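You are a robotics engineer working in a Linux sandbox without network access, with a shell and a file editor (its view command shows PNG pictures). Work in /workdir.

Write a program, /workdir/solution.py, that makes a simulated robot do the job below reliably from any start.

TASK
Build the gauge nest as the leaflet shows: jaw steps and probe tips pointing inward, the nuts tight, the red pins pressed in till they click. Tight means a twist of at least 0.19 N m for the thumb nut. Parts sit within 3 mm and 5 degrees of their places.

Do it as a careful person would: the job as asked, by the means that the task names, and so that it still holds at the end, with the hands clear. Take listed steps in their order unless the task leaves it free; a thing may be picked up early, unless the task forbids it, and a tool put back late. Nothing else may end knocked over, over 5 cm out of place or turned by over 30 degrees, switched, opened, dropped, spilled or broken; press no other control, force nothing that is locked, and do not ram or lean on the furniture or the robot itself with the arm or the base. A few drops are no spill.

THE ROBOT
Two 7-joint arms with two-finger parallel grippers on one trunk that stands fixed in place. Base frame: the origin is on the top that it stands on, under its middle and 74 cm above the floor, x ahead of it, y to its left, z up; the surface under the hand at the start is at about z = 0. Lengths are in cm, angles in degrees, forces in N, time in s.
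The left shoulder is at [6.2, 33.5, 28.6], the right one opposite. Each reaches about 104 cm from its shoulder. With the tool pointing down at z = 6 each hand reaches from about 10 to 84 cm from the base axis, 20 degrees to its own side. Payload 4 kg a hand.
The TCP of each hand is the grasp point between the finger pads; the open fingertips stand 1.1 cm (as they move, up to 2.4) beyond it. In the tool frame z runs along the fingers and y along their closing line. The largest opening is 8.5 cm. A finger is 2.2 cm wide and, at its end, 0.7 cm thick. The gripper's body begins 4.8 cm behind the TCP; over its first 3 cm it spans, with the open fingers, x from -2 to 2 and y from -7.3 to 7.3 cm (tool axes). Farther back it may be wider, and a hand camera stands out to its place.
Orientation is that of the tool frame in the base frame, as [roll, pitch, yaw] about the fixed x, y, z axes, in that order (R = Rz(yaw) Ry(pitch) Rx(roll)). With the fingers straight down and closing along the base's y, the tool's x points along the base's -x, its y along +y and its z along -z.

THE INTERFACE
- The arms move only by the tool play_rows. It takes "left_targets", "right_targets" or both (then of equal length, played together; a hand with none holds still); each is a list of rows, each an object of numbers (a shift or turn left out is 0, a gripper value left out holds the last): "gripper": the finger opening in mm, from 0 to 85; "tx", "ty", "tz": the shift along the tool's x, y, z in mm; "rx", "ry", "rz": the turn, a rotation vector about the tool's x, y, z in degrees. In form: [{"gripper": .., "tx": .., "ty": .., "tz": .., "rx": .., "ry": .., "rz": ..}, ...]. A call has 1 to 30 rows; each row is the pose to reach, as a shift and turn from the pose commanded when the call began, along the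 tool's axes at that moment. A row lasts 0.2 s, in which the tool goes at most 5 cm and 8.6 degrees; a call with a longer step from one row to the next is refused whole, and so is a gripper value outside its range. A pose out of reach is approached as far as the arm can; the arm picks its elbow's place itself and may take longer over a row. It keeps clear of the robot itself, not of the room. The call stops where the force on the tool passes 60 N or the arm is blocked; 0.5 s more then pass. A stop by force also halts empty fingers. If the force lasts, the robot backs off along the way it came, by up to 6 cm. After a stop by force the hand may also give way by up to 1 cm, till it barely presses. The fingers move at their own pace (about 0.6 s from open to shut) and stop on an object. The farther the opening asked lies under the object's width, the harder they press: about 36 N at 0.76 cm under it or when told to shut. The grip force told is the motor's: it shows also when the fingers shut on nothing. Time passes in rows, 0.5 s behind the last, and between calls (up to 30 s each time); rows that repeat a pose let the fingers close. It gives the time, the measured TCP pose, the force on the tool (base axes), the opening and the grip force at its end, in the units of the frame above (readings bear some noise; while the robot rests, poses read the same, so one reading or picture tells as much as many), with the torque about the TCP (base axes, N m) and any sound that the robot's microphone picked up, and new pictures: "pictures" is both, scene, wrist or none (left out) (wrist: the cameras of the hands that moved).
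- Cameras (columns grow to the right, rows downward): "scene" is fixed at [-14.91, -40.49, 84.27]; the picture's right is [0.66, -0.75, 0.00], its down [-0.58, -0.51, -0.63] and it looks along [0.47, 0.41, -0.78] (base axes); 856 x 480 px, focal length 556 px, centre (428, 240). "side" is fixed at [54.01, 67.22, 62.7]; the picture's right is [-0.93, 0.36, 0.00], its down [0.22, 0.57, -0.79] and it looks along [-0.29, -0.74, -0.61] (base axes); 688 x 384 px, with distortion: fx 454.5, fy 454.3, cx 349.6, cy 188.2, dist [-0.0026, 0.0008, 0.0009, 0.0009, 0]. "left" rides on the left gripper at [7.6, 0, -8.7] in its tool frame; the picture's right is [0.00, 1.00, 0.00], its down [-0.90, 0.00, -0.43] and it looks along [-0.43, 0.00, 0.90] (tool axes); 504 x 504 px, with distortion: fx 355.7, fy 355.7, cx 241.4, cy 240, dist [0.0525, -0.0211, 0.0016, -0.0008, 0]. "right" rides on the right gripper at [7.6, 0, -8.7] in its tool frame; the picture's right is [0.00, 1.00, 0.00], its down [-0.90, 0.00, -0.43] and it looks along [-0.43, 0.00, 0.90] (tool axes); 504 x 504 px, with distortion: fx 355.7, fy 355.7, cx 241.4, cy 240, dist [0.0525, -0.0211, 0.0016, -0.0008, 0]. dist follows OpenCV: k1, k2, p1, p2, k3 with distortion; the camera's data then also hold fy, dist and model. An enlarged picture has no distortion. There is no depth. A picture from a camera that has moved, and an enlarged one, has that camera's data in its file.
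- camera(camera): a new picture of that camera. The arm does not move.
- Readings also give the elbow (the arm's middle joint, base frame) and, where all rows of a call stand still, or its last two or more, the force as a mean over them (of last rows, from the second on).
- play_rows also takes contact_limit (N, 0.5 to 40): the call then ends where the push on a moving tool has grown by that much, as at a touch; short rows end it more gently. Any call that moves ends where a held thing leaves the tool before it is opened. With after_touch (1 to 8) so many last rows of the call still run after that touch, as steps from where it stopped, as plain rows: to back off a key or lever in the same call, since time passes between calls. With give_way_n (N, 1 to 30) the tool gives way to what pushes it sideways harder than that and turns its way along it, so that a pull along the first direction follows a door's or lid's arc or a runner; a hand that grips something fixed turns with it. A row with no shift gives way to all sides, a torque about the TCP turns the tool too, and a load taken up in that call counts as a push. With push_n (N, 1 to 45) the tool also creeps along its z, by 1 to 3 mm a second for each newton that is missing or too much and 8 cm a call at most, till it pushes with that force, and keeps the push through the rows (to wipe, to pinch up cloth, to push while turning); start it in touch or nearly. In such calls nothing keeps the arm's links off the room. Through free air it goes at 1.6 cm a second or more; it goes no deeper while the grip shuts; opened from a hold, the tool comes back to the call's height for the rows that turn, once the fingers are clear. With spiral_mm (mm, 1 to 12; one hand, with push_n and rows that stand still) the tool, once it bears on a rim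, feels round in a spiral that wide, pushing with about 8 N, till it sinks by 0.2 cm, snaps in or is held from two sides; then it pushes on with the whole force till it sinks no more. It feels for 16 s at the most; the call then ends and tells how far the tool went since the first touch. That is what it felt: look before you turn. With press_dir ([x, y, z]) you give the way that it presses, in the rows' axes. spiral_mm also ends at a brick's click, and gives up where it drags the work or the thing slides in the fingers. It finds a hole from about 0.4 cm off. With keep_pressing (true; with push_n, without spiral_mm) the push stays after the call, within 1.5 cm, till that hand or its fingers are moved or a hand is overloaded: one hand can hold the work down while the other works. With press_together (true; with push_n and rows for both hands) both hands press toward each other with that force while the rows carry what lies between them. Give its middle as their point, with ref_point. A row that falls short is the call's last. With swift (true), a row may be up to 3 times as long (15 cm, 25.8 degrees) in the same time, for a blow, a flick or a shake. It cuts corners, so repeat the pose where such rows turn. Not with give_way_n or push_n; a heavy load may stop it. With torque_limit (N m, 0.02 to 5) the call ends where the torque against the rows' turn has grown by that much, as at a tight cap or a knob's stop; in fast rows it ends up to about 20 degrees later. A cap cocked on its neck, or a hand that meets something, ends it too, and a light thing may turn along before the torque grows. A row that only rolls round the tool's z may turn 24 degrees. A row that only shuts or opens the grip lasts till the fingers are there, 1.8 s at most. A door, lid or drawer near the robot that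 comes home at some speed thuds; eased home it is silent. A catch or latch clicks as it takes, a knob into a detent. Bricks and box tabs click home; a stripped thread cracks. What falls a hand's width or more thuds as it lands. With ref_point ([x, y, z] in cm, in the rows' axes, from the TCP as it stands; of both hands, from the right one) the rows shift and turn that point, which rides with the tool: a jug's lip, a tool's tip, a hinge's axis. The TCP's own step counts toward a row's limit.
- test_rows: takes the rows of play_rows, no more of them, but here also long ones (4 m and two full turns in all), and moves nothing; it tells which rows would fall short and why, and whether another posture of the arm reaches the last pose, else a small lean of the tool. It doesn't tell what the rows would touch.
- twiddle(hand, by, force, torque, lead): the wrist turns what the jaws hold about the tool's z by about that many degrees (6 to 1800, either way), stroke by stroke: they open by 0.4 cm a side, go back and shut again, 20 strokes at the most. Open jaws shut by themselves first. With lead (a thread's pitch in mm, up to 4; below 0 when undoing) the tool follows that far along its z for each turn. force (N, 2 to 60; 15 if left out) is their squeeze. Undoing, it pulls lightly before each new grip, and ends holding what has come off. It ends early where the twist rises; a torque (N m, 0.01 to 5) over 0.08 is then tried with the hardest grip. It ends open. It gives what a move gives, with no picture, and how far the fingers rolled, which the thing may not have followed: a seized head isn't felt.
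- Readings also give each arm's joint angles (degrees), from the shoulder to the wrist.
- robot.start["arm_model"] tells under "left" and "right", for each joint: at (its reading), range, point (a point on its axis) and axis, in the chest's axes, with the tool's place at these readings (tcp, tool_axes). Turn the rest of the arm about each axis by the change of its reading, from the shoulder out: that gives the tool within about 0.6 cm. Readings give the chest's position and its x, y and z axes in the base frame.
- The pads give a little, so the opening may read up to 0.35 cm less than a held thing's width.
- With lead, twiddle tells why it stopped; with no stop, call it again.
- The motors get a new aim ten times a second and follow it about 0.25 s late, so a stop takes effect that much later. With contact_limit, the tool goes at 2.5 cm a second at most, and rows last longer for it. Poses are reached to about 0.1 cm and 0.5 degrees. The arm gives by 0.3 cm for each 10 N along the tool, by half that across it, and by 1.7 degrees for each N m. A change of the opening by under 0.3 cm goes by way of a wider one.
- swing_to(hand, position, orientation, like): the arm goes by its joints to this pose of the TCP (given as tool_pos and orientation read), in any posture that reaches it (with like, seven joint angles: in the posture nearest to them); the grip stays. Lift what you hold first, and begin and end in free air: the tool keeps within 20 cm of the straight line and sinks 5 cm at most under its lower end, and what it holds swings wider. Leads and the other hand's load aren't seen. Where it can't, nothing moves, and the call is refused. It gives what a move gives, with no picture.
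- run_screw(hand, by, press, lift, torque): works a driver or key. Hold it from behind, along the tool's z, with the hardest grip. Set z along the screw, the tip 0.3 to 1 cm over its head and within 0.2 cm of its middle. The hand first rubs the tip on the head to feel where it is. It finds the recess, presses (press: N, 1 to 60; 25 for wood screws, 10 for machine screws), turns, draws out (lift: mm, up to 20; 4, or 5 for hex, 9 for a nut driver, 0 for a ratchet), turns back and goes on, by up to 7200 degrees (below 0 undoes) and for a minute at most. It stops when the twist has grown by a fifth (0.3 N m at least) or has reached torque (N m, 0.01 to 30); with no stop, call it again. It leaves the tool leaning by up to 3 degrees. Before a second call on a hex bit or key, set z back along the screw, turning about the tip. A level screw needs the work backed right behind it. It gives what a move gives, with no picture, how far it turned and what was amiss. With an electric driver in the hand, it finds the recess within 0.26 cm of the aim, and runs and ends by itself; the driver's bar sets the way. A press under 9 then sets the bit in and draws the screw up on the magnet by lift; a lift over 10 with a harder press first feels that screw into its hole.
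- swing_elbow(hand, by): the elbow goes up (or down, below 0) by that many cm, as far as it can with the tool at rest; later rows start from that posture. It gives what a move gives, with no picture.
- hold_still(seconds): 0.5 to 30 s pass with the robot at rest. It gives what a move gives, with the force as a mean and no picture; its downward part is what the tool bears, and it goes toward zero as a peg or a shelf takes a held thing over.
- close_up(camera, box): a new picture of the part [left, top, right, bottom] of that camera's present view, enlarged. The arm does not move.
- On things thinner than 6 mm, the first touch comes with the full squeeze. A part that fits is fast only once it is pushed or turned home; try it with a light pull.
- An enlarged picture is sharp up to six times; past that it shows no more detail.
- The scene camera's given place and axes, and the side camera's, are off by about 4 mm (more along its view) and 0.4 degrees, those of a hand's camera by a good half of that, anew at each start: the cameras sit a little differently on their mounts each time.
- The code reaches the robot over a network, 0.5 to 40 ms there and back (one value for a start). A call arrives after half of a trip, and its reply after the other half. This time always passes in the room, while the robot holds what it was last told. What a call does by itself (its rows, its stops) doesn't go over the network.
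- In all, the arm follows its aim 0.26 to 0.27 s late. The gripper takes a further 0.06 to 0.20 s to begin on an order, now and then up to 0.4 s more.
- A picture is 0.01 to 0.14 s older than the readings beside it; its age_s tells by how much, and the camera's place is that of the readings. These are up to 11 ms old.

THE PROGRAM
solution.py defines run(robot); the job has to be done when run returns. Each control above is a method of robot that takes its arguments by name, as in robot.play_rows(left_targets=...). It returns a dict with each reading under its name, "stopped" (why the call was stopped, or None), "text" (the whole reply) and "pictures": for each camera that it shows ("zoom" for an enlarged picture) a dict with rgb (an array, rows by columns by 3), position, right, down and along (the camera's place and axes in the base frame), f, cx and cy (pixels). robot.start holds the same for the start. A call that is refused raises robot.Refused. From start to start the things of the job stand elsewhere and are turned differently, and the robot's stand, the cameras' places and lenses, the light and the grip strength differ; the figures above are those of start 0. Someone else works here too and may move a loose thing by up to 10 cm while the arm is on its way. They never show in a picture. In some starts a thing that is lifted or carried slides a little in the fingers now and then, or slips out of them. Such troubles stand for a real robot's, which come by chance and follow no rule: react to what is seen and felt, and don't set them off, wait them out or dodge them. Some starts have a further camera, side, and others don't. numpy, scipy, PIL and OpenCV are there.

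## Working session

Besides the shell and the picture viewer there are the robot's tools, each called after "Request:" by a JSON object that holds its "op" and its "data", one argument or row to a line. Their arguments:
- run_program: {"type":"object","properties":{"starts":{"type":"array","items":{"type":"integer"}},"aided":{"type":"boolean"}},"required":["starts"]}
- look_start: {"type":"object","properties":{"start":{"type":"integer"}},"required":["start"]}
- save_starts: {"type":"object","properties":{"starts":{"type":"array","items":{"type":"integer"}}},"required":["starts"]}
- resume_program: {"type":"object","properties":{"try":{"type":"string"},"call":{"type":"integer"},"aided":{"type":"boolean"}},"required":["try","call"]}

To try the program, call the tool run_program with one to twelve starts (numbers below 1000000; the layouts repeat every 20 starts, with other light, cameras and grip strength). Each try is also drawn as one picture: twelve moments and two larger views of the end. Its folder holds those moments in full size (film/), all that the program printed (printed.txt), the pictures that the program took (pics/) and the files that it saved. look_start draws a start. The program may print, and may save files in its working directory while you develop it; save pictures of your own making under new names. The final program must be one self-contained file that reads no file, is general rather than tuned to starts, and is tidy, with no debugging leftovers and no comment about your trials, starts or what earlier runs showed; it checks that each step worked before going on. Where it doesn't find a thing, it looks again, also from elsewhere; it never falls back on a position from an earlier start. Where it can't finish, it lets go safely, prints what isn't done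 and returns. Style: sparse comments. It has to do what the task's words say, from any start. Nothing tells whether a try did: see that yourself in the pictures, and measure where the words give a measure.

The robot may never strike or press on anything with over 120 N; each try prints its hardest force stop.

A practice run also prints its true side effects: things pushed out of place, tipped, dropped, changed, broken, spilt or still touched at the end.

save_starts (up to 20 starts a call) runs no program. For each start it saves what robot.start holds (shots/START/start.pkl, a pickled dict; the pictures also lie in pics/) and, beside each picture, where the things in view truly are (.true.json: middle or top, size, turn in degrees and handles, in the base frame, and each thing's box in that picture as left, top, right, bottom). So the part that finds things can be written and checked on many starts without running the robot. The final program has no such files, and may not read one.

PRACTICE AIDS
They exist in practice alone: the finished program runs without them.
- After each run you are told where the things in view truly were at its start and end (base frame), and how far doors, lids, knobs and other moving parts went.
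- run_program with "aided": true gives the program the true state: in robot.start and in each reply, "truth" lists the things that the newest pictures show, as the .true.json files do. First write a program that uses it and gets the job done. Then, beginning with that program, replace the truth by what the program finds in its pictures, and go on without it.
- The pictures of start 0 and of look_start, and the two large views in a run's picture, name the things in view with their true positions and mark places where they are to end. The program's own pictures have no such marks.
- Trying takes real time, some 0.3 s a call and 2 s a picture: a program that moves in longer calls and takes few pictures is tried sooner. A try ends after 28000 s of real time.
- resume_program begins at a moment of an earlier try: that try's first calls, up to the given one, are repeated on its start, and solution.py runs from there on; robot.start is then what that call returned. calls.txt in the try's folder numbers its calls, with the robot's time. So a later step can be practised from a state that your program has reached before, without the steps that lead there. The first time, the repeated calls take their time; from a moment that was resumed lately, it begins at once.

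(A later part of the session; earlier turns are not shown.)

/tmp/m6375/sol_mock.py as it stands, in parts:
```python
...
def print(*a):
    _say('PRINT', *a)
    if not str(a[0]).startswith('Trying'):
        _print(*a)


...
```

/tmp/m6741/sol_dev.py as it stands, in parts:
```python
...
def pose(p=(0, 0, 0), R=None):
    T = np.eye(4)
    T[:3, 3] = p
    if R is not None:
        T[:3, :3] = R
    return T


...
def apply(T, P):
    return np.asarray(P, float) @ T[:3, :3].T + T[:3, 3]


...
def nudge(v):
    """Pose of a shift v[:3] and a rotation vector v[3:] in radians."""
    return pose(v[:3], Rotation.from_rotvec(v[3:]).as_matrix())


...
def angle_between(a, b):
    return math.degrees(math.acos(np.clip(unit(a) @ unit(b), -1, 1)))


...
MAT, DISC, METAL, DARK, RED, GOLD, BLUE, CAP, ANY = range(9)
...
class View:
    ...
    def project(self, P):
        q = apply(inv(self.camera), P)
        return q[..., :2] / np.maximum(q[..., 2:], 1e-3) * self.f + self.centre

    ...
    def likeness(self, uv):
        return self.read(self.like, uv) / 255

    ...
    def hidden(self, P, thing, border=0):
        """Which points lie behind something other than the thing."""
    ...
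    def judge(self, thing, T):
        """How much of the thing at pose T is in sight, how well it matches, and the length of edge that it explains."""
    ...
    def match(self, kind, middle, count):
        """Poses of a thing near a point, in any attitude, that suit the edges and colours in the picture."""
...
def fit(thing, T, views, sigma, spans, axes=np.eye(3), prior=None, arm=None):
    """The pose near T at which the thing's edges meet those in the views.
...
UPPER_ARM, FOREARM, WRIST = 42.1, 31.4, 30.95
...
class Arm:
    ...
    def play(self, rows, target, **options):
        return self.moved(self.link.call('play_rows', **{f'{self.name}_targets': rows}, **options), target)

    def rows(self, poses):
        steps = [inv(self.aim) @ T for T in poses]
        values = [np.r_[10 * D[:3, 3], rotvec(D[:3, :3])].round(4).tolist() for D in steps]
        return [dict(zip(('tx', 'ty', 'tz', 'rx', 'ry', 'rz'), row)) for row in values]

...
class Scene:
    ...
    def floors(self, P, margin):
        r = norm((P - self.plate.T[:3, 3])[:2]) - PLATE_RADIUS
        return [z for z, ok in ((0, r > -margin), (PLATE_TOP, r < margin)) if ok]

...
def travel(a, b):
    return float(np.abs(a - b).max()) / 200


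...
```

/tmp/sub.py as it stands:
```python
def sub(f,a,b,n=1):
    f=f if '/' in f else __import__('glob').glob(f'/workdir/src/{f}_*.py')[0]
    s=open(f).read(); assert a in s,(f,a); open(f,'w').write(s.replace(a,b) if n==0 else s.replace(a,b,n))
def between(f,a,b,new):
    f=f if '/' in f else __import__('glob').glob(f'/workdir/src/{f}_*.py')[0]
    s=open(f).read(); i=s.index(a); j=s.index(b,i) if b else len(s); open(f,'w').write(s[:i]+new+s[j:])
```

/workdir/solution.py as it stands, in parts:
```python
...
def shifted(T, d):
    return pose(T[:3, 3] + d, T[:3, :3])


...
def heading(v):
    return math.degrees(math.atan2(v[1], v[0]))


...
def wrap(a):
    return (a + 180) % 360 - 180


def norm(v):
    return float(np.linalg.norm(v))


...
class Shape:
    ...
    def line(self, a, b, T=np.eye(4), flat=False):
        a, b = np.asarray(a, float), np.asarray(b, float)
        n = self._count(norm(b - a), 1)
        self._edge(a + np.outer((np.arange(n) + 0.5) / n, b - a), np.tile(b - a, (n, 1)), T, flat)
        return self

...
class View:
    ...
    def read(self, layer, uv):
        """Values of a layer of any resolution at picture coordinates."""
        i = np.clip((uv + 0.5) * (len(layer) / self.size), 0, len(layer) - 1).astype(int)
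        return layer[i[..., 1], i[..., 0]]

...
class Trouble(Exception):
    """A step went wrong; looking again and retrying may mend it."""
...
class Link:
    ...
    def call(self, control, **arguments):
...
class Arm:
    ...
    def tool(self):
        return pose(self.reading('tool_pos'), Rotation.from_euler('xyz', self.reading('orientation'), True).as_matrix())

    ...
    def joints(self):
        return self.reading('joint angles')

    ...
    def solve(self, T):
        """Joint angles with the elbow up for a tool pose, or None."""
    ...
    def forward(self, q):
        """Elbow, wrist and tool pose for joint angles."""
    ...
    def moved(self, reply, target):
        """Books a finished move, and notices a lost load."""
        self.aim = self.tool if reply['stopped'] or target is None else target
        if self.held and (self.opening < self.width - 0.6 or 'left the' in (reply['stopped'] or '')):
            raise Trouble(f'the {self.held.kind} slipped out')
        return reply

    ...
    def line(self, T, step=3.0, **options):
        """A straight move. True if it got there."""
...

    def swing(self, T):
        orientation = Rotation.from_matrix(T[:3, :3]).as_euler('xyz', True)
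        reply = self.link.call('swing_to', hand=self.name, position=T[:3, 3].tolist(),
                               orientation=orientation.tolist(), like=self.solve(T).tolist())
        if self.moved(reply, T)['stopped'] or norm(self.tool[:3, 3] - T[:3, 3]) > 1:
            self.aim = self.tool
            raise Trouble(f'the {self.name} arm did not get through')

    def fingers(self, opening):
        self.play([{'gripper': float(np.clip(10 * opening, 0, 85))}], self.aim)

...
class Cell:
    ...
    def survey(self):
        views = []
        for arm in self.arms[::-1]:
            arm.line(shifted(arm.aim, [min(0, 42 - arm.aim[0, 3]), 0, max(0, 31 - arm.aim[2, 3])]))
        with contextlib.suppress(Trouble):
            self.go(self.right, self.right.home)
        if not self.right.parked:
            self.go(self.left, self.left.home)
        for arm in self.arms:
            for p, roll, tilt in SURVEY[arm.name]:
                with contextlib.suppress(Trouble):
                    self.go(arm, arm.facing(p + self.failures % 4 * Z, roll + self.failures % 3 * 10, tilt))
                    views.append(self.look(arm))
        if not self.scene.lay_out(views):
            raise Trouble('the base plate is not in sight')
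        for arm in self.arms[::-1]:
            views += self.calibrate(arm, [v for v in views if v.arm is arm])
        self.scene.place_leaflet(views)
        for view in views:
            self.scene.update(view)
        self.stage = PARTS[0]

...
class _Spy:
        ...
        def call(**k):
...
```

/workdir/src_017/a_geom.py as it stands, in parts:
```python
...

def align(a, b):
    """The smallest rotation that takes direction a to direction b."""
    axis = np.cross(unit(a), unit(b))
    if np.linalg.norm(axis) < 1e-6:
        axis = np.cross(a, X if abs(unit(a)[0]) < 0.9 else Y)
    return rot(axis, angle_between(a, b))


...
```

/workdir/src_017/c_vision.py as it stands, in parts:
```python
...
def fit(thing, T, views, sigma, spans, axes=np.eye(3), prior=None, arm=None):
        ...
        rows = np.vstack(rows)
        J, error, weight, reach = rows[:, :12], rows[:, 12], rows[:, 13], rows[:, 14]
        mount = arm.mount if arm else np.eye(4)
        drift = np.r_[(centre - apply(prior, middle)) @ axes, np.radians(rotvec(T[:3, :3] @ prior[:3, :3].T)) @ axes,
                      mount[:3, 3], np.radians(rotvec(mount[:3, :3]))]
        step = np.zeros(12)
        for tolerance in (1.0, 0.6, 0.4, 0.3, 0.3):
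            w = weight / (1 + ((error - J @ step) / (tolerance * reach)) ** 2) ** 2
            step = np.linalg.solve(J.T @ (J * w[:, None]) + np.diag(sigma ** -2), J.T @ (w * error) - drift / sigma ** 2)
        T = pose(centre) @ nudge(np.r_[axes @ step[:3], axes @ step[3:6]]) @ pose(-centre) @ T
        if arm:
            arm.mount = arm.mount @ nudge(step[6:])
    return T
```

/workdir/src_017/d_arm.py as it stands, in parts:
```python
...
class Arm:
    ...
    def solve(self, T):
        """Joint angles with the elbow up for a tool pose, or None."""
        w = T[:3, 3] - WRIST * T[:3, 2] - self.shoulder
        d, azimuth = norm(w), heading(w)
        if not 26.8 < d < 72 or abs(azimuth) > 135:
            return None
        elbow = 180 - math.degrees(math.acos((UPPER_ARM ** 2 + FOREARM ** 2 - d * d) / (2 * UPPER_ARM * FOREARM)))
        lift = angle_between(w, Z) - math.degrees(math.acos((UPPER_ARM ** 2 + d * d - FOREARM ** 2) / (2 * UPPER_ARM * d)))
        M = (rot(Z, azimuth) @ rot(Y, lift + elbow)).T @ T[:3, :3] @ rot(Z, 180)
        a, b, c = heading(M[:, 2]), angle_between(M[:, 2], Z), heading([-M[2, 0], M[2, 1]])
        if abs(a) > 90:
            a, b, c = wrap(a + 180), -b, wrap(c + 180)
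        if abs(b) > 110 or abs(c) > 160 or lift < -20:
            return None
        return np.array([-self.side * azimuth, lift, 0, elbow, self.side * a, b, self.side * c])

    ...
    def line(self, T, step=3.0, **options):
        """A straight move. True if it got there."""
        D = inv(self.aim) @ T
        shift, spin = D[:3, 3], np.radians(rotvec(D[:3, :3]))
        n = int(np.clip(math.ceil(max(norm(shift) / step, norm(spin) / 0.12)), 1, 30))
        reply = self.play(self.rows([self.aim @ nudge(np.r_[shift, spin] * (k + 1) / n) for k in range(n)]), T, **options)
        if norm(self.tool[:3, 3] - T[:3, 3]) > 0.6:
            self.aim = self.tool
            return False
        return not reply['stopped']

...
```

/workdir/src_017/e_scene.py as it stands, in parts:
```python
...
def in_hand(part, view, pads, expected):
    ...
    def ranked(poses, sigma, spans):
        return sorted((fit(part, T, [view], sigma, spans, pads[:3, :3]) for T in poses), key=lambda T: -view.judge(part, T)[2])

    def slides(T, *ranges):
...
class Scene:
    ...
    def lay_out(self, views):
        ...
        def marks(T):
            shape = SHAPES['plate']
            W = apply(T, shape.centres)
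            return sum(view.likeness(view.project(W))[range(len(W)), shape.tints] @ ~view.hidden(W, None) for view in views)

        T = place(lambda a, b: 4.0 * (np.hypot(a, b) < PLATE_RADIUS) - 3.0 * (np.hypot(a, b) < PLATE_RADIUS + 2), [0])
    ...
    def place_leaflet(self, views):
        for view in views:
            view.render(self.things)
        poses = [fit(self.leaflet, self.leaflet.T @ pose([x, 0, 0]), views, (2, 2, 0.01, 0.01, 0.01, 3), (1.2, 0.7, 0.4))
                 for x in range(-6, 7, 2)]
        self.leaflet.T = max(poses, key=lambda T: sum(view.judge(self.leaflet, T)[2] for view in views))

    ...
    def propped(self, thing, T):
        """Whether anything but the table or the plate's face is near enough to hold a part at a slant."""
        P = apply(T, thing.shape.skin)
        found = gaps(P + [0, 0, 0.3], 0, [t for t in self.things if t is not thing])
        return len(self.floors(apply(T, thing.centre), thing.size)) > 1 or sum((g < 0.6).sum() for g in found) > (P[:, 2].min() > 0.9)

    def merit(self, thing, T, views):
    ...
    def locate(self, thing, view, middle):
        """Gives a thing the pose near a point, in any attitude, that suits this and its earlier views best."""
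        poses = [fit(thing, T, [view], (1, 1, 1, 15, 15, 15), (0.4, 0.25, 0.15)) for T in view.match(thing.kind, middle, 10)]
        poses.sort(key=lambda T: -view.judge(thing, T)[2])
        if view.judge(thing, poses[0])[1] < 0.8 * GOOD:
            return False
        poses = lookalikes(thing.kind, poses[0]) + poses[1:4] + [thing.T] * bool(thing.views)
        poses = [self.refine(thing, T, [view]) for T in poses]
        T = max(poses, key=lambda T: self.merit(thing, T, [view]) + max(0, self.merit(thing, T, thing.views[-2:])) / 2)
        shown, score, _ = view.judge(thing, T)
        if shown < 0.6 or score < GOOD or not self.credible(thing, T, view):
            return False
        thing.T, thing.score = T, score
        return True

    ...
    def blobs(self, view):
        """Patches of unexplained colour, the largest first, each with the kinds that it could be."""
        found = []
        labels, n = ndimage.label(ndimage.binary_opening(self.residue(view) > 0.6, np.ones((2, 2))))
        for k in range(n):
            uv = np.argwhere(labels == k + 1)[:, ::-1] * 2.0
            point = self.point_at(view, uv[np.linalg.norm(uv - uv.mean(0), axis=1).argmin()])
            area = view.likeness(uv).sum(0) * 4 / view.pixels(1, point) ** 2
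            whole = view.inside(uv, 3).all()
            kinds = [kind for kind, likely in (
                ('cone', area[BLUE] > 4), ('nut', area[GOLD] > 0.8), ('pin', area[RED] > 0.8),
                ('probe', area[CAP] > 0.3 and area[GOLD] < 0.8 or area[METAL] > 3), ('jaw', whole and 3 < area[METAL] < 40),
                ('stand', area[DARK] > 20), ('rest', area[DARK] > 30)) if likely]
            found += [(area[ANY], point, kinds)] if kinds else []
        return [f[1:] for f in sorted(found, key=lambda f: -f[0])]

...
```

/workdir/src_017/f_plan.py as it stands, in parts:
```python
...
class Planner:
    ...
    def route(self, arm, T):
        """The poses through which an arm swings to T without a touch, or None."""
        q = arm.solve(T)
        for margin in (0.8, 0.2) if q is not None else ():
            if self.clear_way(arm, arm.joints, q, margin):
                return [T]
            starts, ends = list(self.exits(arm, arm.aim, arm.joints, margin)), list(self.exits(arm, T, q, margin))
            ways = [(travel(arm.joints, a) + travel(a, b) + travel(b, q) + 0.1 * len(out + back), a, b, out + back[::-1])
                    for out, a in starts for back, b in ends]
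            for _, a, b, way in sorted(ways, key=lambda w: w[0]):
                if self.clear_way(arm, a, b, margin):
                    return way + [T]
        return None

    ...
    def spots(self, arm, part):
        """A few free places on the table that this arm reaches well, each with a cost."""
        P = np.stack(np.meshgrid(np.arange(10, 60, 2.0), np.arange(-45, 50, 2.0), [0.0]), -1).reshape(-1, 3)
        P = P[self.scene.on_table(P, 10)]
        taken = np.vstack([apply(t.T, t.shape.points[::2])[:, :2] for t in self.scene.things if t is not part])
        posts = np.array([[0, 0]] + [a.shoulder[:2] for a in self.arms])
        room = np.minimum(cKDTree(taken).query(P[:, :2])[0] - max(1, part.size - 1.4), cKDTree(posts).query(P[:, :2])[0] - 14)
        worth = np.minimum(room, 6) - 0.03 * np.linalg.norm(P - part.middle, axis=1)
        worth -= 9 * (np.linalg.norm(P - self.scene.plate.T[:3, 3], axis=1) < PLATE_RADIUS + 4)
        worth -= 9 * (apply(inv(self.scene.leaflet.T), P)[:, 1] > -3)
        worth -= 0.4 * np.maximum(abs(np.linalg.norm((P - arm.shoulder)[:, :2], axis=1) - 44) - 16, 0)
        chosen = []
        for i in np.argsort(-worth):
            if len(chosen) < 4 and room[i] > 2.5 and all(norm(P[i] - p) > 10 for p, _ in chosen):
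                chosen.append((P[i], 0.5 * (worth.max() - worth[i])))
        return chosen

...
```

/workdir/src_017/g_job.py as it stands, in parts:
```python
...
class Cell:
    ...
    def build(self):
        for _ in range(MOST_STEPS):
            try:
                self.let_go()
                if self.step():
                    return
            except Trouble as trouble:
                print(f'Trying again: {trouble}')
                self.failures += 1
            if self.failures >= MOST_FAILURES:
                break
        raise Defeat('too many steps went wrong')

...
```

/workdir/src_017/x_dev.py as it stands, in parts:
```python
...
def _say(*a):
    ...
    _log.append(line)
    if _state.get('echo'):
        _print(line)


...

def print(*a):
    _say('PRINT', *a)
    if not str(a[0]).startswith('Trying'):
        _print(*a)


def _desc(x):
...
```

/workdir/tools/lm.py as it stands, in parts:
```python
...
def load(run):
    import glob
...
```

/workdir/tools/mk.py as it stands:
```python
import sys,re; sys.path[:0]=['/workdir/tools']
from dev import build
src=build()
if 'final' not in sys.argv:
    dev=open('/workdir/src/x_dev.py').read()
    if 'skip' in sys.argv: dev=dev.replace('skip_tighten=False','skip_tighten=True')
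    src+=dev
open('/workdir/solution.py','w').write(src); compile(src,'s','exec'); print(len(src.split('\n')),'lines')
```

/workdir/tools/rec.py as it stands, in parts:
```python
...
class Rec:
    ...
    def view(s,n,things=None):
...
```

View /workdir/runs/017_start57/pics/598_zoom.png

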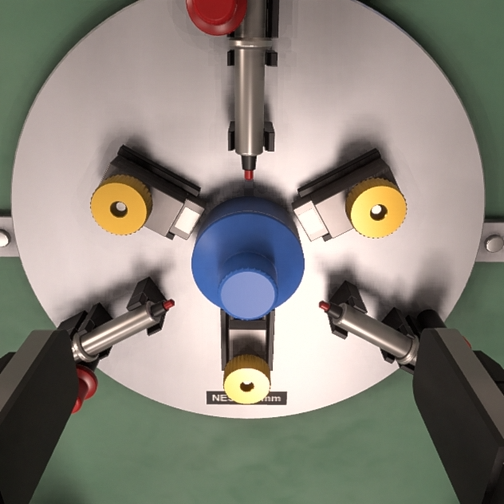

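View /workdir/runs/017_start40/film.png

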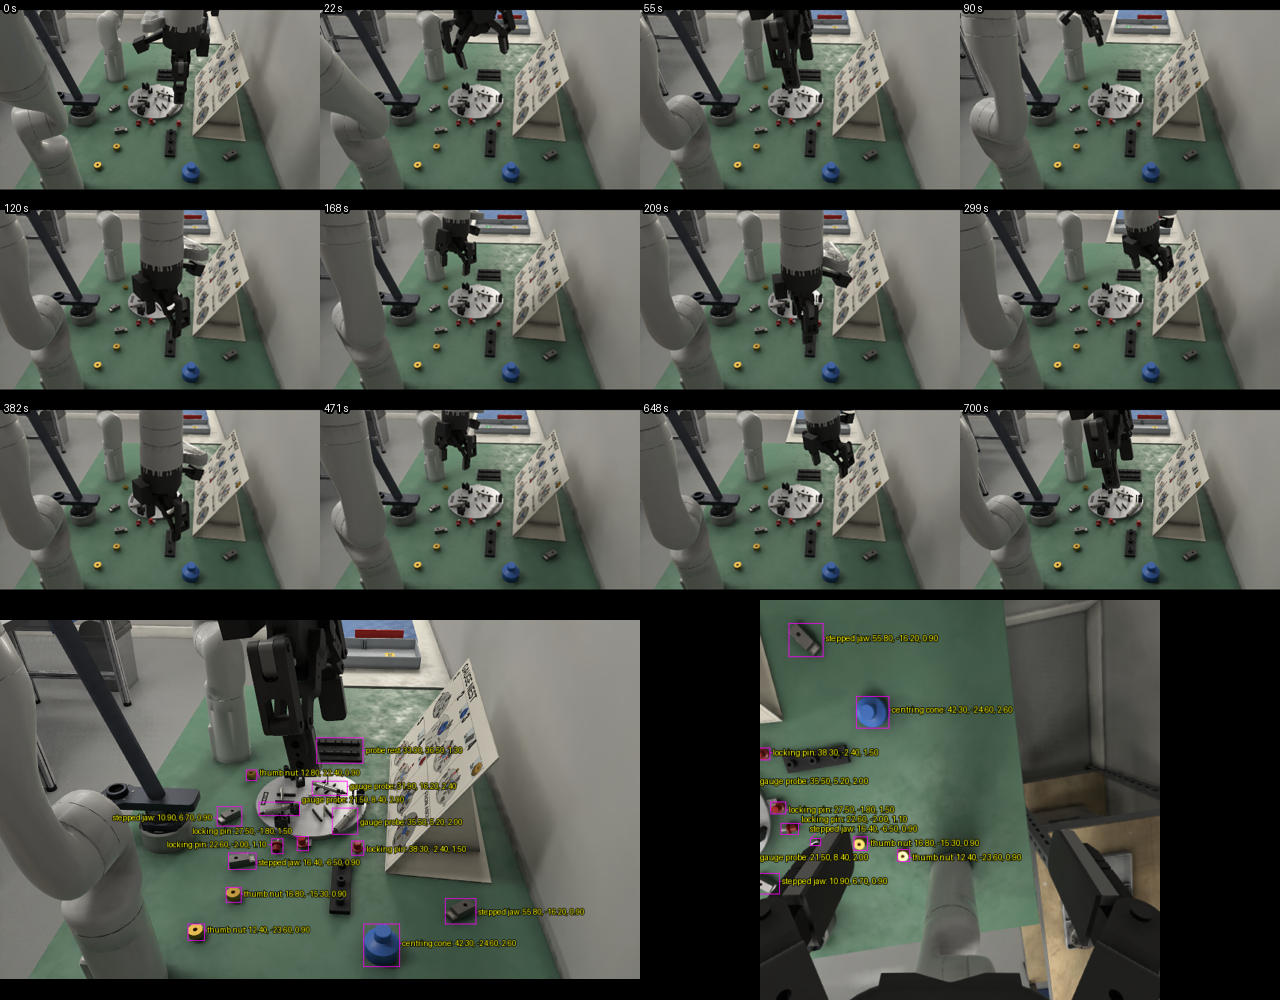

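```bash
cd /workdir; export OMP_NUM_THREADS=1 OPENBLAS_NUM_THREADS=1; cat tools/rec.py | head -40; python - <<'E'
import sys; sys.path[:0]=['tools']
import pickle,numpy as np
f=open('runs/017_start40/calls.pkl','rb')
s=pickle.load(f); print(s['right_joint angles'],s['right_elbow'])
print(s['arm_model']['right'])
for i in range(22):
    n,k,r=pickle.load(f)
    if isinstance(r,dict) and 'right_elbow' in r and (k.get('hand')=='right' or 'right_targets' in k):
        print(i+1,n,np.round(k.get('like',[]),0),r['right_joint angles'],r['right_elbow'])
        if i<4: print(r['text'][-700:])
E
```

```text
"""Views and states of a recorded run."""
import sys,re,ast; sys.path[:0]=['/workdir/tools']
from dev import *
import numpy as np, cv2
S=module(); globals().update({k:v for k,v in vars(S).items() if not k.startswith('__')})
def read_calls(run):
    f=open(f'/workdir/runs/{run}/calls.pkl','rb'); first=pickle.load(f); calls=[]
    if isinstance(first,tuple): return first
    while f.peek(1): calls.append(pickle.load(f))
    return first,calls
class Rec:
    def __init__(s,run):
        s.run=run; s.first,s.calls=read_calls(run); s.log=open(f'/workdir/runs/{run}/log.txt').read().split('\n')
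        s.cell=c=Cell(types.SimpleNamespace(start=s.first))
        for l in s.log:
            m=re.search(r'calibrate.*mount (\S+) (\S+) nest P(\[.*?\])\S* (\S+)',l)
            if m:
                arm=c.right if c.right.nest is None else c.left
                arm.mount=nudge(np.r_[eval(m[1]),np.radians(eval(m[2]))]); arm.nest=pose(eval(m[3]),rot(Z,float(m[4])))
        c.scene.plate=Thing('plate',c.left.nest); c.scene.things=[c.scene.plate]
        c.scene.table=np.array([[-38,-64],[38,-64],[38,64],[-38,64]],float)+c.left.nest[:2,3]
        for i,(n,k,r) in enumerate(s.calls):
            if n=='close_up' and getattr(c,k['camera']).mat is None: s.view(i+1)
    def at(s,n):
        s.cell.link.reply=next((r for _,_,r in s.calls[:n][::-1] if isinstance(r,dict) and 'left_tool_pos' in r),s.first)
        for a in s.cell.arms: a.aim=a.tool
    def view(s,n,things=None):
        s.at(n); c=s.cell; name,k,r=s.calls[n-1]; arm=getattr(c,k['camera'])
        v=View(r['pictures']['zoom'],arm,[c.planner.mast]+c.left.body()+c.right.body()); v.n=n; v.rgb=r['pictures']['zoom']['rgb']; v.tool=arm.tool; v.opening=arm.opening
        v.render(c.scene.things if things is None else things); return v
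    def holds(s):
        out=[];kind=None
        for l in s.log:
            m=re.search(r' pick (\w+)\[',l)
            if m: kind=m[1]
            m=re.search(r'#(\d+) .*measure_hold \w+ \w+ hold (\S+) z(\S+) x(\S+) s(\S+)',l)
            if m:
                z=unit(eval(m[3])); x=unit(eval(m[4])); x=unit(x-z*(x@z)); out.append((int(m[1]),kind,pose(eval(m[2]),np.c_[x,np.cross(z,x),z]),float(m[5])))
        return out
def label(im,t):
[119.1, -30.5, 72.9, 99.3, 29.0, 90.4, 131.5] [16.99, -50.57, 65.29]
{'at': [119.11, -30.46, 72.93, 99.32, 29.01, 90.38, 131.51], 'range': [[-175.0, 175.0], [-126.0, 126.0], [-175.0, 175.0], [2.0, 145.0], [-175.0, 175.0], [-117.0, 117.0], [-175.0, 175.0]], 'point': [[6.0, -33.0, -12.83], [6.47, -32.74, 0.0], [12.22, -41.75, 18.14], [16.99, -50.7, 36.58], [30.38, -34.72, 37.04], [37.39, -26.78, 37.12], [37.38, -26.76, 20.37]], 'axis': [[0.0, 0.0, 1.0], [-0.8737, -0.4865, 0.0], [-0.2467, 0.4429, -0.862], [-0.6574, 0.577, 0.4846], [-0.6627, -0.7489, -0.0073], [-0.7489, 0.6627, -0.0003], [-0.0006, -0.0002, 1.0]], 'slides': [False, False, False, False, False, False, False], 'tcp': [37.39, -26.76, 6.17], 'tool_axes': [[-1.0, -0.0001, -0.0006], [-0.0001, 1.0, 0.0002], [0.0006, 0.0002, -1.0]]}
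1 play_rows [] [119.1, -30.5, 72.9, 99.3, 29.0, 90.4, 131.5] [16.99, -50.57, 65.29]
[-0.12, -0.08, -0.12]
left_moment: [0.01, 0.01, 0.02]
left_gripper_width: 8.52
left_grasp_force: 0.0
left_joint angles: [11.8, 20.7, -25.1, 82.9, 8.8, 78.4, 142.7]
left_elbow: [20.45, 30.66, 68.08]
right_tool_pos: [37.39, -26.74, 34.74]
right_orientation: [-180.0, 0.0, 180.0]
right_wrist_force: [-0.8, 0.4, 0.5]
right_mean force: [-0.01, 0.11, 0.22]
right_moment: [0.01, -0.03, -0.01]
right_gripper_width: 8.52
right_grasp_force: 0.0
right_joint angles: [119.1, -30.5, 72.9, 99.3, 29.0, 90.4, 131.5]
right_elbow: [16.99, -50.57, 65.29]
right joints allow a turn about the tool's z of: [340.0, -70.0]
chest position: [-0.0, 0.01, 28.57]
chest axes: [[1.0, 0.0, 0.0], [0.0, 1.0, 0.0], [0.0, 0.0, 1.0]]
3 swing_to [-10. -10.   0.  89.   0.  92.  -0.] [99.2, -28.8, 57.4, 97.2, 26.2, 92.6, 99.9] [9.94, -52.34, 65.54]
 77.2, 141.6]
left_elbow: [18.27, 30.77, 68.81]
right_tool_pos: [35.93, -30.02, 39.88]
right_orientation: [174.6, 3.0, 141.1]
right_wrist_force: [0.1, 2.0, -1.4]
right_moment: [-0.12, -0.02, 0.01]
right_gripper_width: 8.52
right_grasp_force: 0.1
right_joint angles: [99.2, -28.8, 57.4, 97.2, 26.2, 92.6, 99.9]
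right_elbow: [9.94, -52.34, 65.54]
the right upper arm leant on something, up to 82 N
chest position: [0.01, 0.04, 28.57]
chest axes: [[1.0, 0.0001, -0.0006], [-0.0001, 1.0, -0.0008], [0.0006, 0.0008, 1.0]]
hardest press of base, trunk or arm so far: 79 N
stops so far: 1
stopped (right hand): the arm was blocked (upper arm on something outside); the commanded pose is now the measured one
5 swing_to [-10. -10.   0.  89.   0.  92.  -0.] [98.1, -28.1, 56.5, 97.0, 25.7, 92.5, 98.4] [9.41, -51.77, 65.81]
6 swing_to [-10. -10.   0.  89.   0.  92.  -0.] [96.5, -27.6, 53.9, 96.6, 26.0, 93.6, 91.6] [8.64, -51.8, 66.13]
7 swing_to [-10. -10.   0.  89.   0.  92.  -0.] [97.9, -27.8, 54.0, 96.6, 26.8, 94.2, 90.4] [9.46, -51.93, 66.5]
8 swing_to [ 27.  -0.   0. 106.  -0.  59.   0.] [97.2, -27.4, 50.3, 97.1, 26.5, 92.8, 81.1] [9.32, -51.57, 66.25]
9 swing_to [ 54.   8.   0. 104.   0.  76.   0.] [97.7, -27.4, 50.3, 97.0, 26.5, 92.8, 80.6] [9.42, -51.62, 66.08]
10 swing_to [ -2.  -3.   0. 111.  -0.  72.  20.] [97.7, -27.2, 47.5, 97.8, 27.1, 93.2, 74.9] [9.07, -51.22, 66.09]
11 play_rows [] [97.8, -27.2, 47.7, 97.7, 27.2, 93.3, 74.8] [9.07, -51.22, 66.09]
13 swing_to [-10. -10.   0.  89.   0.  92.  -0.] [96.9, -26.9, 45.7, 97.2, 27.3, 94.2, 68.9] [9.35, -51.24, 66.51]
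15 swing_to [-10. -10.   0.  89.   0.  92.  -0.] [95.6, -26.6, 44.2, 97.0, 26.9, 94.4, 65.3] [8.47, -51.51, 66.26]
16 swing_to [-10. -10.   0.  89.   0.  92.  -0.] [97.6, -26.8, 43.3, 96.7, 27.9, 95.9, 60.2] [9.12, -51.02, 66.4]
17 swing_to [-10. -10.   0.  89.   0.  92.  -0.] [97.1, -26.6, 41.4, 96.2, 28.1, 97.1, 54.6] [8.68, -51.23, 66.07]
18 swing_to [ 24.  -0.   0. 105.  -4.  61.  14.] [96.6, -26.4, 41.3, 96.3, 27.4, 96.5, 55.6] [9.0, -51.24, 66.51]
19 swing_to [ 55.   8.   0. 102.   1.  78.   8.] [54.9, 7.6, -0.7, 102.3, 1.6, 78.1, 8.0] [9.52, -29.03, 70.51]
21 swing_to [ -2.  -3.   0. 109.  -0.  74.  30.] [3.9, -3.2, 6.1, 109.1, 0.2, 74.1, 30.4] [3.8, -33.85, 70.6]
```

```bash
cd /workdir; export OMP_NUM_THREADS=1 OPENBLAS_NUM_THREADS=1; cat tools/sub.py; cat tools/mock.py; grep -h twiddle runs/017_start57/log.txt | cut -c1-420 | head -9
```

```text
def sub(f,a,b,n=1):
    f=f if '/' in f else __import__('glob').glob(f'/workdir/src/{f}_*.py')[0]
    s=open(f).read(); assert a in s,(f,a); open(f,'w').write(s.replace(a,b) if n==0 else s.replace(a,b,n))
def between(f,a,b,new):
    f=f if '/' in f else __import__('glob').glob(f'/workdir/src/{f}_*.py')[0]
    s=open(f).read(); i=s.index(a); j=s.index(b,i) if b else len(s); open(f,'w').write(s[:i]+new+s[j:])
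"""Kinematic dry run of the planner with true places."""
import sys; sys.path[:0]=['/workdir/tools']
from dev import *
import numpy as np, json
src=build()+open('/workdir/src/x_dev.py').read()
import os; os.makedirs(f'/tmp/m{os.getpid()}',exist_ok=True); open(f'/tmp/m{os.getpid()}/sol_mock.py','w').write(src); sys.path.insert(0,f'/tmp/m{os.getpid()}'); import sol_mock as S
from sol_mock import *
PL={}; S._state['offline']=1
def plate_of(s):
    return json.load(open('/workdir/tools/plates.json'))[str(s%20)]
def things_of(s):
    out=[]
    for t in truth(s):
        k=t['name'].split()[-1]; c=np.array(t['centre'],float); R=rot(Z,t['yaw'])
        if k=='leaflet': T=pose(c,R)@pose([0,-9.65,-13.3])
        elif k=='probe': R=rot(Z,t['yaw']+180)@rot(Y,90); T=pose(c,R)
        elif k=='jaw': T=resting(k,rot(Z,t['yaw']+180),c,0)
        elif k=='pin' and t['tilt']>5: T=resting(k,R@align(RESTS['pin'][1 if t['tilt']<115 else 2],Z),c,0)
        else: T=resting(k,R,c,0)
        out.append(Thing(k,T))
    return out
class Fake:
    class Refused(Exception): pass
    def __init__(s,n): s.want=0; s.start=pickle.load(open(f'/workdir/shots/{n}/start.pkl','rb')); s.r=dict(s.start); s.r['text']=''; s.r.pop('pictures')
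    def put(s,h,T,q=None):
        a=s.cell.left if h=='left' else s.cell.right
        if q is None: q=a.solve(T)
        s.r=dict(s.r); s.r[h+'_tool_pos']=T[:3,3].tolist(); s.r[h+'_orientation']=Rotation.from_matrix(T[:3,:3]).as_euler('xyz',True).tolist()
        if q is not None: s.r['t']+=.8+abs(np.array(s.r[h+'_joint angles'])-q).max()/25; s.r[h+'_joint angles']=list(q)
        return s.r
    def swing_to(s,hand,position,orientation,like): return s.put(hand,pose(position,Rotation.from_euler('xyz',orientation,True).as_matrix()),np.array(like))
    def twiddle(s,**k): return dict(s.r,text='rose to the torque')
    def play_rows(s,**k):
        h='left' if 'left_targets' in k else 'right'; a=s.cell.left if h=='left' else s.cell.right; r=k[h+'_targets'][-1]
        if 'gripper' in r: s.r=dict(s.r); s.r[h+'_gripper_width']=max(r['gripper']/10,s.want if r['gripper']==0 else 0)
        if 'push_n' in k: return dict(s.r,text='snap')
        v=np.array([r.get(n,0) for n in('tx','ty','tz','rx','ry','rz')],float)
        if k.get('contact_limit')==6 and a.held and k[h+'_targets'][0].get('tz',0)<2: v[:3]*=1-2.5/max(norm(v[:3]),2.5)
        return s.put(h,a.aim@nudge(np.r_[v[:3]/10,np.radians(v[3:])]))
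def dry(n,echo=False,edit=None):
    f=Fake(n); S._log.clear(); S._state['echo']=echo; c=Cell(S._Spy(f)); f.cell=c
    p=plate_of(n); sc=c.scene
    def lay(views):
        sc.plate=Thing('plate',pose([p[0],p[1],0],rot(Z,p[2]))); sc.things=[sc.plate]+things_of(n); sc.leaflet=sc.of_kind('leaflet')[0]; edit and edit(sc); sc.table=np.array([[-38,-64],[38,-64],[38,64],[-38,64]],float)+p[:2]; return True
    class V:
        def __init__(s,arm): s.arm=arm
        def render(s,t): pass
        def judge(s,*a): return 1,1,1
    sc.lay_out=lay; sc.update=lambda v,*a:None; sc.examine=lambda *a:True; sc.follow=lambda *a:True
    c.look=lambda arm,*a,**k:V(arm); S.fit=lambda thing,T,*a,**k:T
    sc.place_leaflet=lambda v:None; sc.adopt=lambda *a:None; sc.height_in_seat=lambda *a:0.
    pk=c.pick
    def pick(part,g): f.want=g.width; return pk(part,g)
    c.pick=pick
    t=time.process_time()
    try: c.build(); c.withdraw()
    except (Trouble,Defeat) as e: S._print('FATAL',e)
    L=S._log
    S._print(n,'open',len(c.undone()),'free',sum(' free ' in l and 'TROU' not in l for l in L),'picks',sum(' pick ' in l and '<-' not in l for l in L),'troubles',sum('TROUBLE' in l for l in L),'sim %.0f cpu %.0f'%(f.r['t'],time.process_time()-t),flush=True)
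    open(f'/tmp/mock{n}.txt','w').write('\n'.join(L))
if __name__=='__main__':
    for n in sys.argv[1:]: dry(int(n))
 590.7 #227   . twiddle left  {'by': 1800, 'torque': 0.28} [36.18,12.43,6.31] F [-1.3,-0.5,0.4] w 3.71 fingers rolled: 930.0 | strokes: 6
 662.3 #228   . twiddle left  {'by': 1800, 'torque': 0.28} [36.2,12.55,6.08] F [-0.6,-0.7,0.1] w 3.59 fingers rolled: 900.0 | strokes: 6
 702.0 #229   . twiddle left  {'by': 1800, 'torque': 0.28} [36.2,12.5,6.07] F [0.4,-0.8,0.6] w 3.59 fingers rolled: 320.0 | strokes: 4 | stopped: the twist at the wrist rose to the torque asked for
 804.0 #256   . twiddle left  {'by': 1800, 'torque': 0.28} [36.22,23.61,6.46] F [-0.1,-0.1,-0.2] w 3.72 fingers rolled: 890.0 | strokes: 6
 876.2 #257   . twiddle left  {'by': 1800, 'torque': 0.28} [36.22,23.53,6.23] F [-0.9,-0.4,-0.2] w 3.62 fingers rolled: 900.0 | strokes: 6
 925.8 #258   . twiddle left  {'by': 1800, 'torque': 0.28} [36.23,23.68,6.03] F [-0.2,-0.3,0.8] w 3.62 fingers rolled: 373.0 | strokes: 5 | stopped: the twist at the wrist rose to the torque asked for
1029.2 #286   . twiddle right  {'by': 1800, 'torque': 0.28} [26.58,17.97,6.34] F [-0.2,-0.7,-0.4] w 3.76 fingers rolled: 870.0 | strokes: 6
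1100.8 #287   . twiddle right  {'by': 1800, 'torque': 0.28} [26.61,18.01,6.13] F [0.5,0.0,-0.7] w 3.71 fingers rolled: 900.0 | strokes: 6
1164.5 #288   . twiddle right  {'by': 1800, 'torque': 0.28} [26.58,17.97,6.07] F [-0.3,-0.7,0.3] w 3.61 fingers rolled: 500.0 | strokes: 7 | stopped: the twist at the wrist rose to the torque asked for
```

```bash
cd /workdir; export OMP_NUM_THREADS=1 OPENBLAS_NUM_THREADS=1; python - <<'E'
import sys; sys.path[:0]=['tools']
from sub import *
between('d','    def swing(self, T):','    def fingers(','''    def swing(self, T, like=None):
        """Goes by the joints to a pose, and back the same way if it does not get through."""
        def reached(goal, q):
            orientation = Rotation.from_matrix(goal[:3, :3]).as_euler('xyz', True)
            reply = self.link.call('swing_to', hand=self.name, position=goal[:3, 3].tolist(),
                                   orientation=orientation.tolist(), like=q.tolist())
            there = norm(self.tool[:3, 3] - goal[:3, 3]) < 1
            return not self.moved(reply, goal if there else None)['stopped'] and there

        before = self.aim, self.joints
        if not reached(T, self.solve(T) if like is None else like):
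            reached(*before)
            raise Trouble(f'the {self.name} arm did not get through')

    def unwind(self):
        """Raises an upper arm that is bent back over its joint, so that the elbow stays in when the shoulder turns."""
        shoulder, lift = self.joints[:2]
        if lift < -15:
            twist = wrap(shoulder + self.side * heading(self.aim[:3, 3] - self.shoulder))
            q = np.array([shoulder, 0, np.clip(twist, -170, 170), 90, 0, 90, 0])
            self.swing(self.forward(q)[2], q)

''')
sub('g','''        views = []
        for arm in self.arms[::-1]:
            arm.line(shifted(arm.aim, [min(0, 42 - arm.aim[0, 3]), 0, max(0, 31 - arm.aim[2, 3])]))
''','''        views, self.scene.things, self.scene.table = [], [], None
        for arm in self.arms[::-1]:
            arm.line(shifted(arm.aim, [min(0, 42 - arm.aim[0, 3]), 0, max(0, 31 - arm.aim[2, 3])]))
            arm.unwind()
''')
E
python tools/mk.py final; python -m pyflakes solution.py 2>&1 | head; awk 'length>120{print FILENAME": "FNR": "length}' src/[a-g]_*.py
python - <<'E'
import re,ast
s=open('/workdir/solution.py').read()
t=ast.parse(s)
names=[n.name for n in ast.walk(t) if isinstance(n,(ast.FunctionDef,ast.ClassDef))]
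names+= [x.id for n in t.body if isinstance(n,ast.Assign) for tg in n.targets for x in ast.walk(tg) if isinstance(x,ast.Name)]
names+=[x.attr for x in ast.walk(t) if isinstance(x,ast.Attribute) and isinstance(x.ctx,ast.Store)]
for n in sorted(set(names)):
    if len(re.findall(r'\b'+n+r'\b',s))<2: print('unused',n)
E
python tools/mock.py 220 255 2>&1 | tail; grep -m3 swing /tmp/mock220.txt
```

```text
1973 lines
python3.13: No module named pyflakes
src/c_vision.py: 291: 121
src/d_arm.py: 74: 123
src/d_arm.py: 133: 122
src/e_scene.py: 38: 127
src/e_scene.py: 107: 124
src/e_scene.py: 122: 121
src/e_scene.py: 167: 134
src/e_scene.py: 215: 125
src/e_scene.py: 266: 124
src/f_plan.py: 112: 121
src/f_plan.py: 141: 126
src/f_plan.py: 194: 121
220 open 0 free 0 picks 15 troubles 0 sim 458 cpu 65
255 open 0 free 0 picks 15 troubles 0 sim 418 cpu 59
   6.1 #2   . swing_to right   [37.1,-28.65,39.75] F [-0.1,-0.1,-0.3] w 8.52 
  13.9 #4     . swing_to right   [34.0,-38.0,46.0] F [-0.1,-0.1,-0.3] w 8.52 
  20.7 #5     . swing_to left   [36.0,42.0,30.0] F [0.3,0.3,0.5] w 8.54 
```

```bash
cd /workdir; export OMP_NUM_THREADS=1 OPENBLAS_NUM_THREADS=1; python - <<'E'
import sys; sys.path[:0]=['tools']
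from sub import *
sub('c','''            step = np.linalg.solve(J.T @ (J * w[:, None]) + np.diag(sigma ** -2), J.T @ (w * error) - drift / sigma ** 2)
''','''            stiffness = J.T @ (J * w[:, None]) + np.diag(sigma ** -2)
            step = np.linalg.solve(stiffness, J.T @ (w * error) - drift / sigma ** 2)
''')
sub('d','''        elbow = 180 - math.degrees(math.acos((UPPER_ARM ** 2 + FOREARM ** 2 - d * d) / (2 * UPPER_ARM * FOREARM)))
        lift = angle_between(w, Z) - math.degrees(math.acos((UPPER_ARM ** 2 + d * d - FOREARM ** 2) / (2 * UPPER_ARM * d)))
''','''        elbow = 180 - included_angle(UPPER_ARM, FOREARM, d)
        lift = angle_between(w, Z) - included_angle(UPPER_ARM, d, FOREARM)
''')
sub('a','''def align(a, b):''','''def included_angle(a, b, c):
    """The angle between the sides a and b of a triangle."""
    return math.degrees(math.acos((a * a + b * b - c * c) / (2 * a * b)))


def align(a, b):''')
sub('d','''        reply = self.play(self.rows([self.aim @ nudge(np.r_[shift, spin] * (k + 1) / n) for k in range(n)]), T, **options)
''','''        poses = [self.aim @ nudge(np.r_[shift, spin] * (k + 1) / n) for k in range(n)]
        reply = self.play(self.rows(poses), T, **options)
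''')
sub('e','''        return sorted((fit(part, T, [view], sigma, spans, pads[:3, :3]) for T in poses), key=lambda T: -view.judge(part, T)[2])
''','''        fitted = [fit(part, T, [view], sigma, spans, pads[:3, :3]) for T in poses]
        return sorted(fitted, key=lambda T: -view.judge(part, T)[2])
''')
sub('e','''            return sum(view.likeness(view.project(W))[range(len(W)), shape.tints] @ ~view.hidden(W, None) for view in views)
''','''            return sum(v.likeness(v.project(W))[range(len(W)), shape.tints] @ ~v.hidden(W, None) for v in views)
''')
sub('e','''        poses = [fit(self.leaflet, self.leaflet.T @ pose([x, 0, 0]), views, (2, 2, 0.01, 0.01, 0.01, 3), (1.2, 0.7, 0.4))
                 for x in range(-6, 7, 2)]
''','''        guesses = [self.leaflet.T @ pose([x, 0, 0]) for x in range(-6, 7, 2)]
        poses = [fit(self.leaflet, T, views, (2, 2, 0.01, 0.01, 0.01, 3), (1.2, 0.7, 0.4)) for T in guesses]
''')
sub('e','''        return len(self.floors(apply(T, thing.centre), thing.size)) > 1 or sum((g < 0.6).sum() for g in found) > (P[:, 2].min() > 0.9)
''','''        at_rim = len(self.floors(apply(T, thing.centre), thing.size)) > 1
        return at_rim or sum((g < 0.6).sum() for g in found) > (P[:, 2].min() > 0.9)
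''')
sub('e','''        poses = [fit(thing, T, [view], (1, 1, 1, 15, 15, 15), (0.4, 0.25, 0.15)) for T in view.match(thing.kind, middle, 10)]
''','''        guesses = view.match(thing.kind, middle, 10)
        poses = [fit(thing, T, [view], (1, 1, 1, 15, 15, 15), (0.4, 0.25, 0.15)) for T in guesses]
''')
sub('e','''                ('probe', area[CAP] > 0.3 and area[GOLD] < 0.8 or area[METAL] > 3), ('jaw', whole and 3 < area[METAL] < 40),
                ('stand', area[DARK] > 20), ('rest', area[DARK] > 30)) if likely]
''','''                ('probe', area[CAP] > 0.3 and area[GOLD] < 0.8 or area[METAL] > 3),
                ('jaw', whole and 3 < area[METAL] < 40),
                ('stand', area[DARK] > 20), ('rest', area[DARK] > 30)) if likely]
''')
sub('f','''        room = np.minimum(cKDTree(taken).query(P[:, :2])[0] - max(1, part.size - 1.4), cKDTree(posts).query(P[:, :2])[0] - 14)
''','''        room = np.minimum(cKDTree(taken).query(P[:, :2])[0] - max(1, part.size - 1.4),
                          cKDTree(posts).query(P[:, :2])[0] - 14)
''')
E
awk 'length>120{print FILENAME": "FNR": "$0}' src/[a-g]_*.py
```

```text
src/f_plan.py: 112:             ways = [(travel(arm.joints, a) + travel(a, b) + travel(b, q) + 0.1 * len(out + back), a, b, out + back[::-1])
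src/f_plan.py: 195:                     found.append((cost + extra + (0 if start is None else travel(q, start)), shifted(T, drop * Z), seat))
```

```bash
cd /workdir; export OMP_NUM_THREADS=1 OPENBLAS_NUM_THREADS=1; python - <<'E'
import sys; sys.path[:0]=['tools']
from sub import *
between('f','            ways = [(travel(arm.joints, a)','            for _, a, b, way in sorted','''            ways = [(travel(arm.joints, a) + travel(a, b) + travel(b, q) + 0.1 * len(out + back),
                     a, b, out + back[::-1]) for out, a in starts for back, b in ends]
''')
sub('f','''                    found.append((cost + extra + (0 if start is None else travel(q, start)), shifted(T, drop * Z), seat))
''','''                    extra += 0 if start is None else travel(q, start)
                    found.append((cost + extra, shifted(T, drop * Z), seat))
''')
sub('g','''            except Trouble as trouble:
                print(f'Trying again: {trouble}')
''','''            except (Trouble, ValueError, IndexError) as trouble:  # A blank picture leaves a fit nothing to work on.
                print(f'Trying again: {trouble}')
''')
# dev: log tracebacks of swallowed errors
sub('src/x_dev.py','''def print(*a):
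    _say('PRINT', *a)
''','''def print(*a):
    _say('PRINT', *a)
    import sys
    if isinstance(sys.exc_info()[1], (ValueError, IndexError)):
        _say('!! TROUBLE BUG', traceback.format_exc())
''')
E
awk 'length>120{print FILENAME": "FNR": "$0}' src/[a-g]_*.py; python tools/mock.py 209 | tail -1; python tools/mk.py; rm -rf src_019; cp -r src src_019; df -h /workdir | tail -1; du -sh runs
```

```text
209 open 0 free 0 picks 16 troubles 0 sim 445 cpu 53
2147 lines
/dev/vda        252G  6.1G   76G   8% /
4.3G	runs
```

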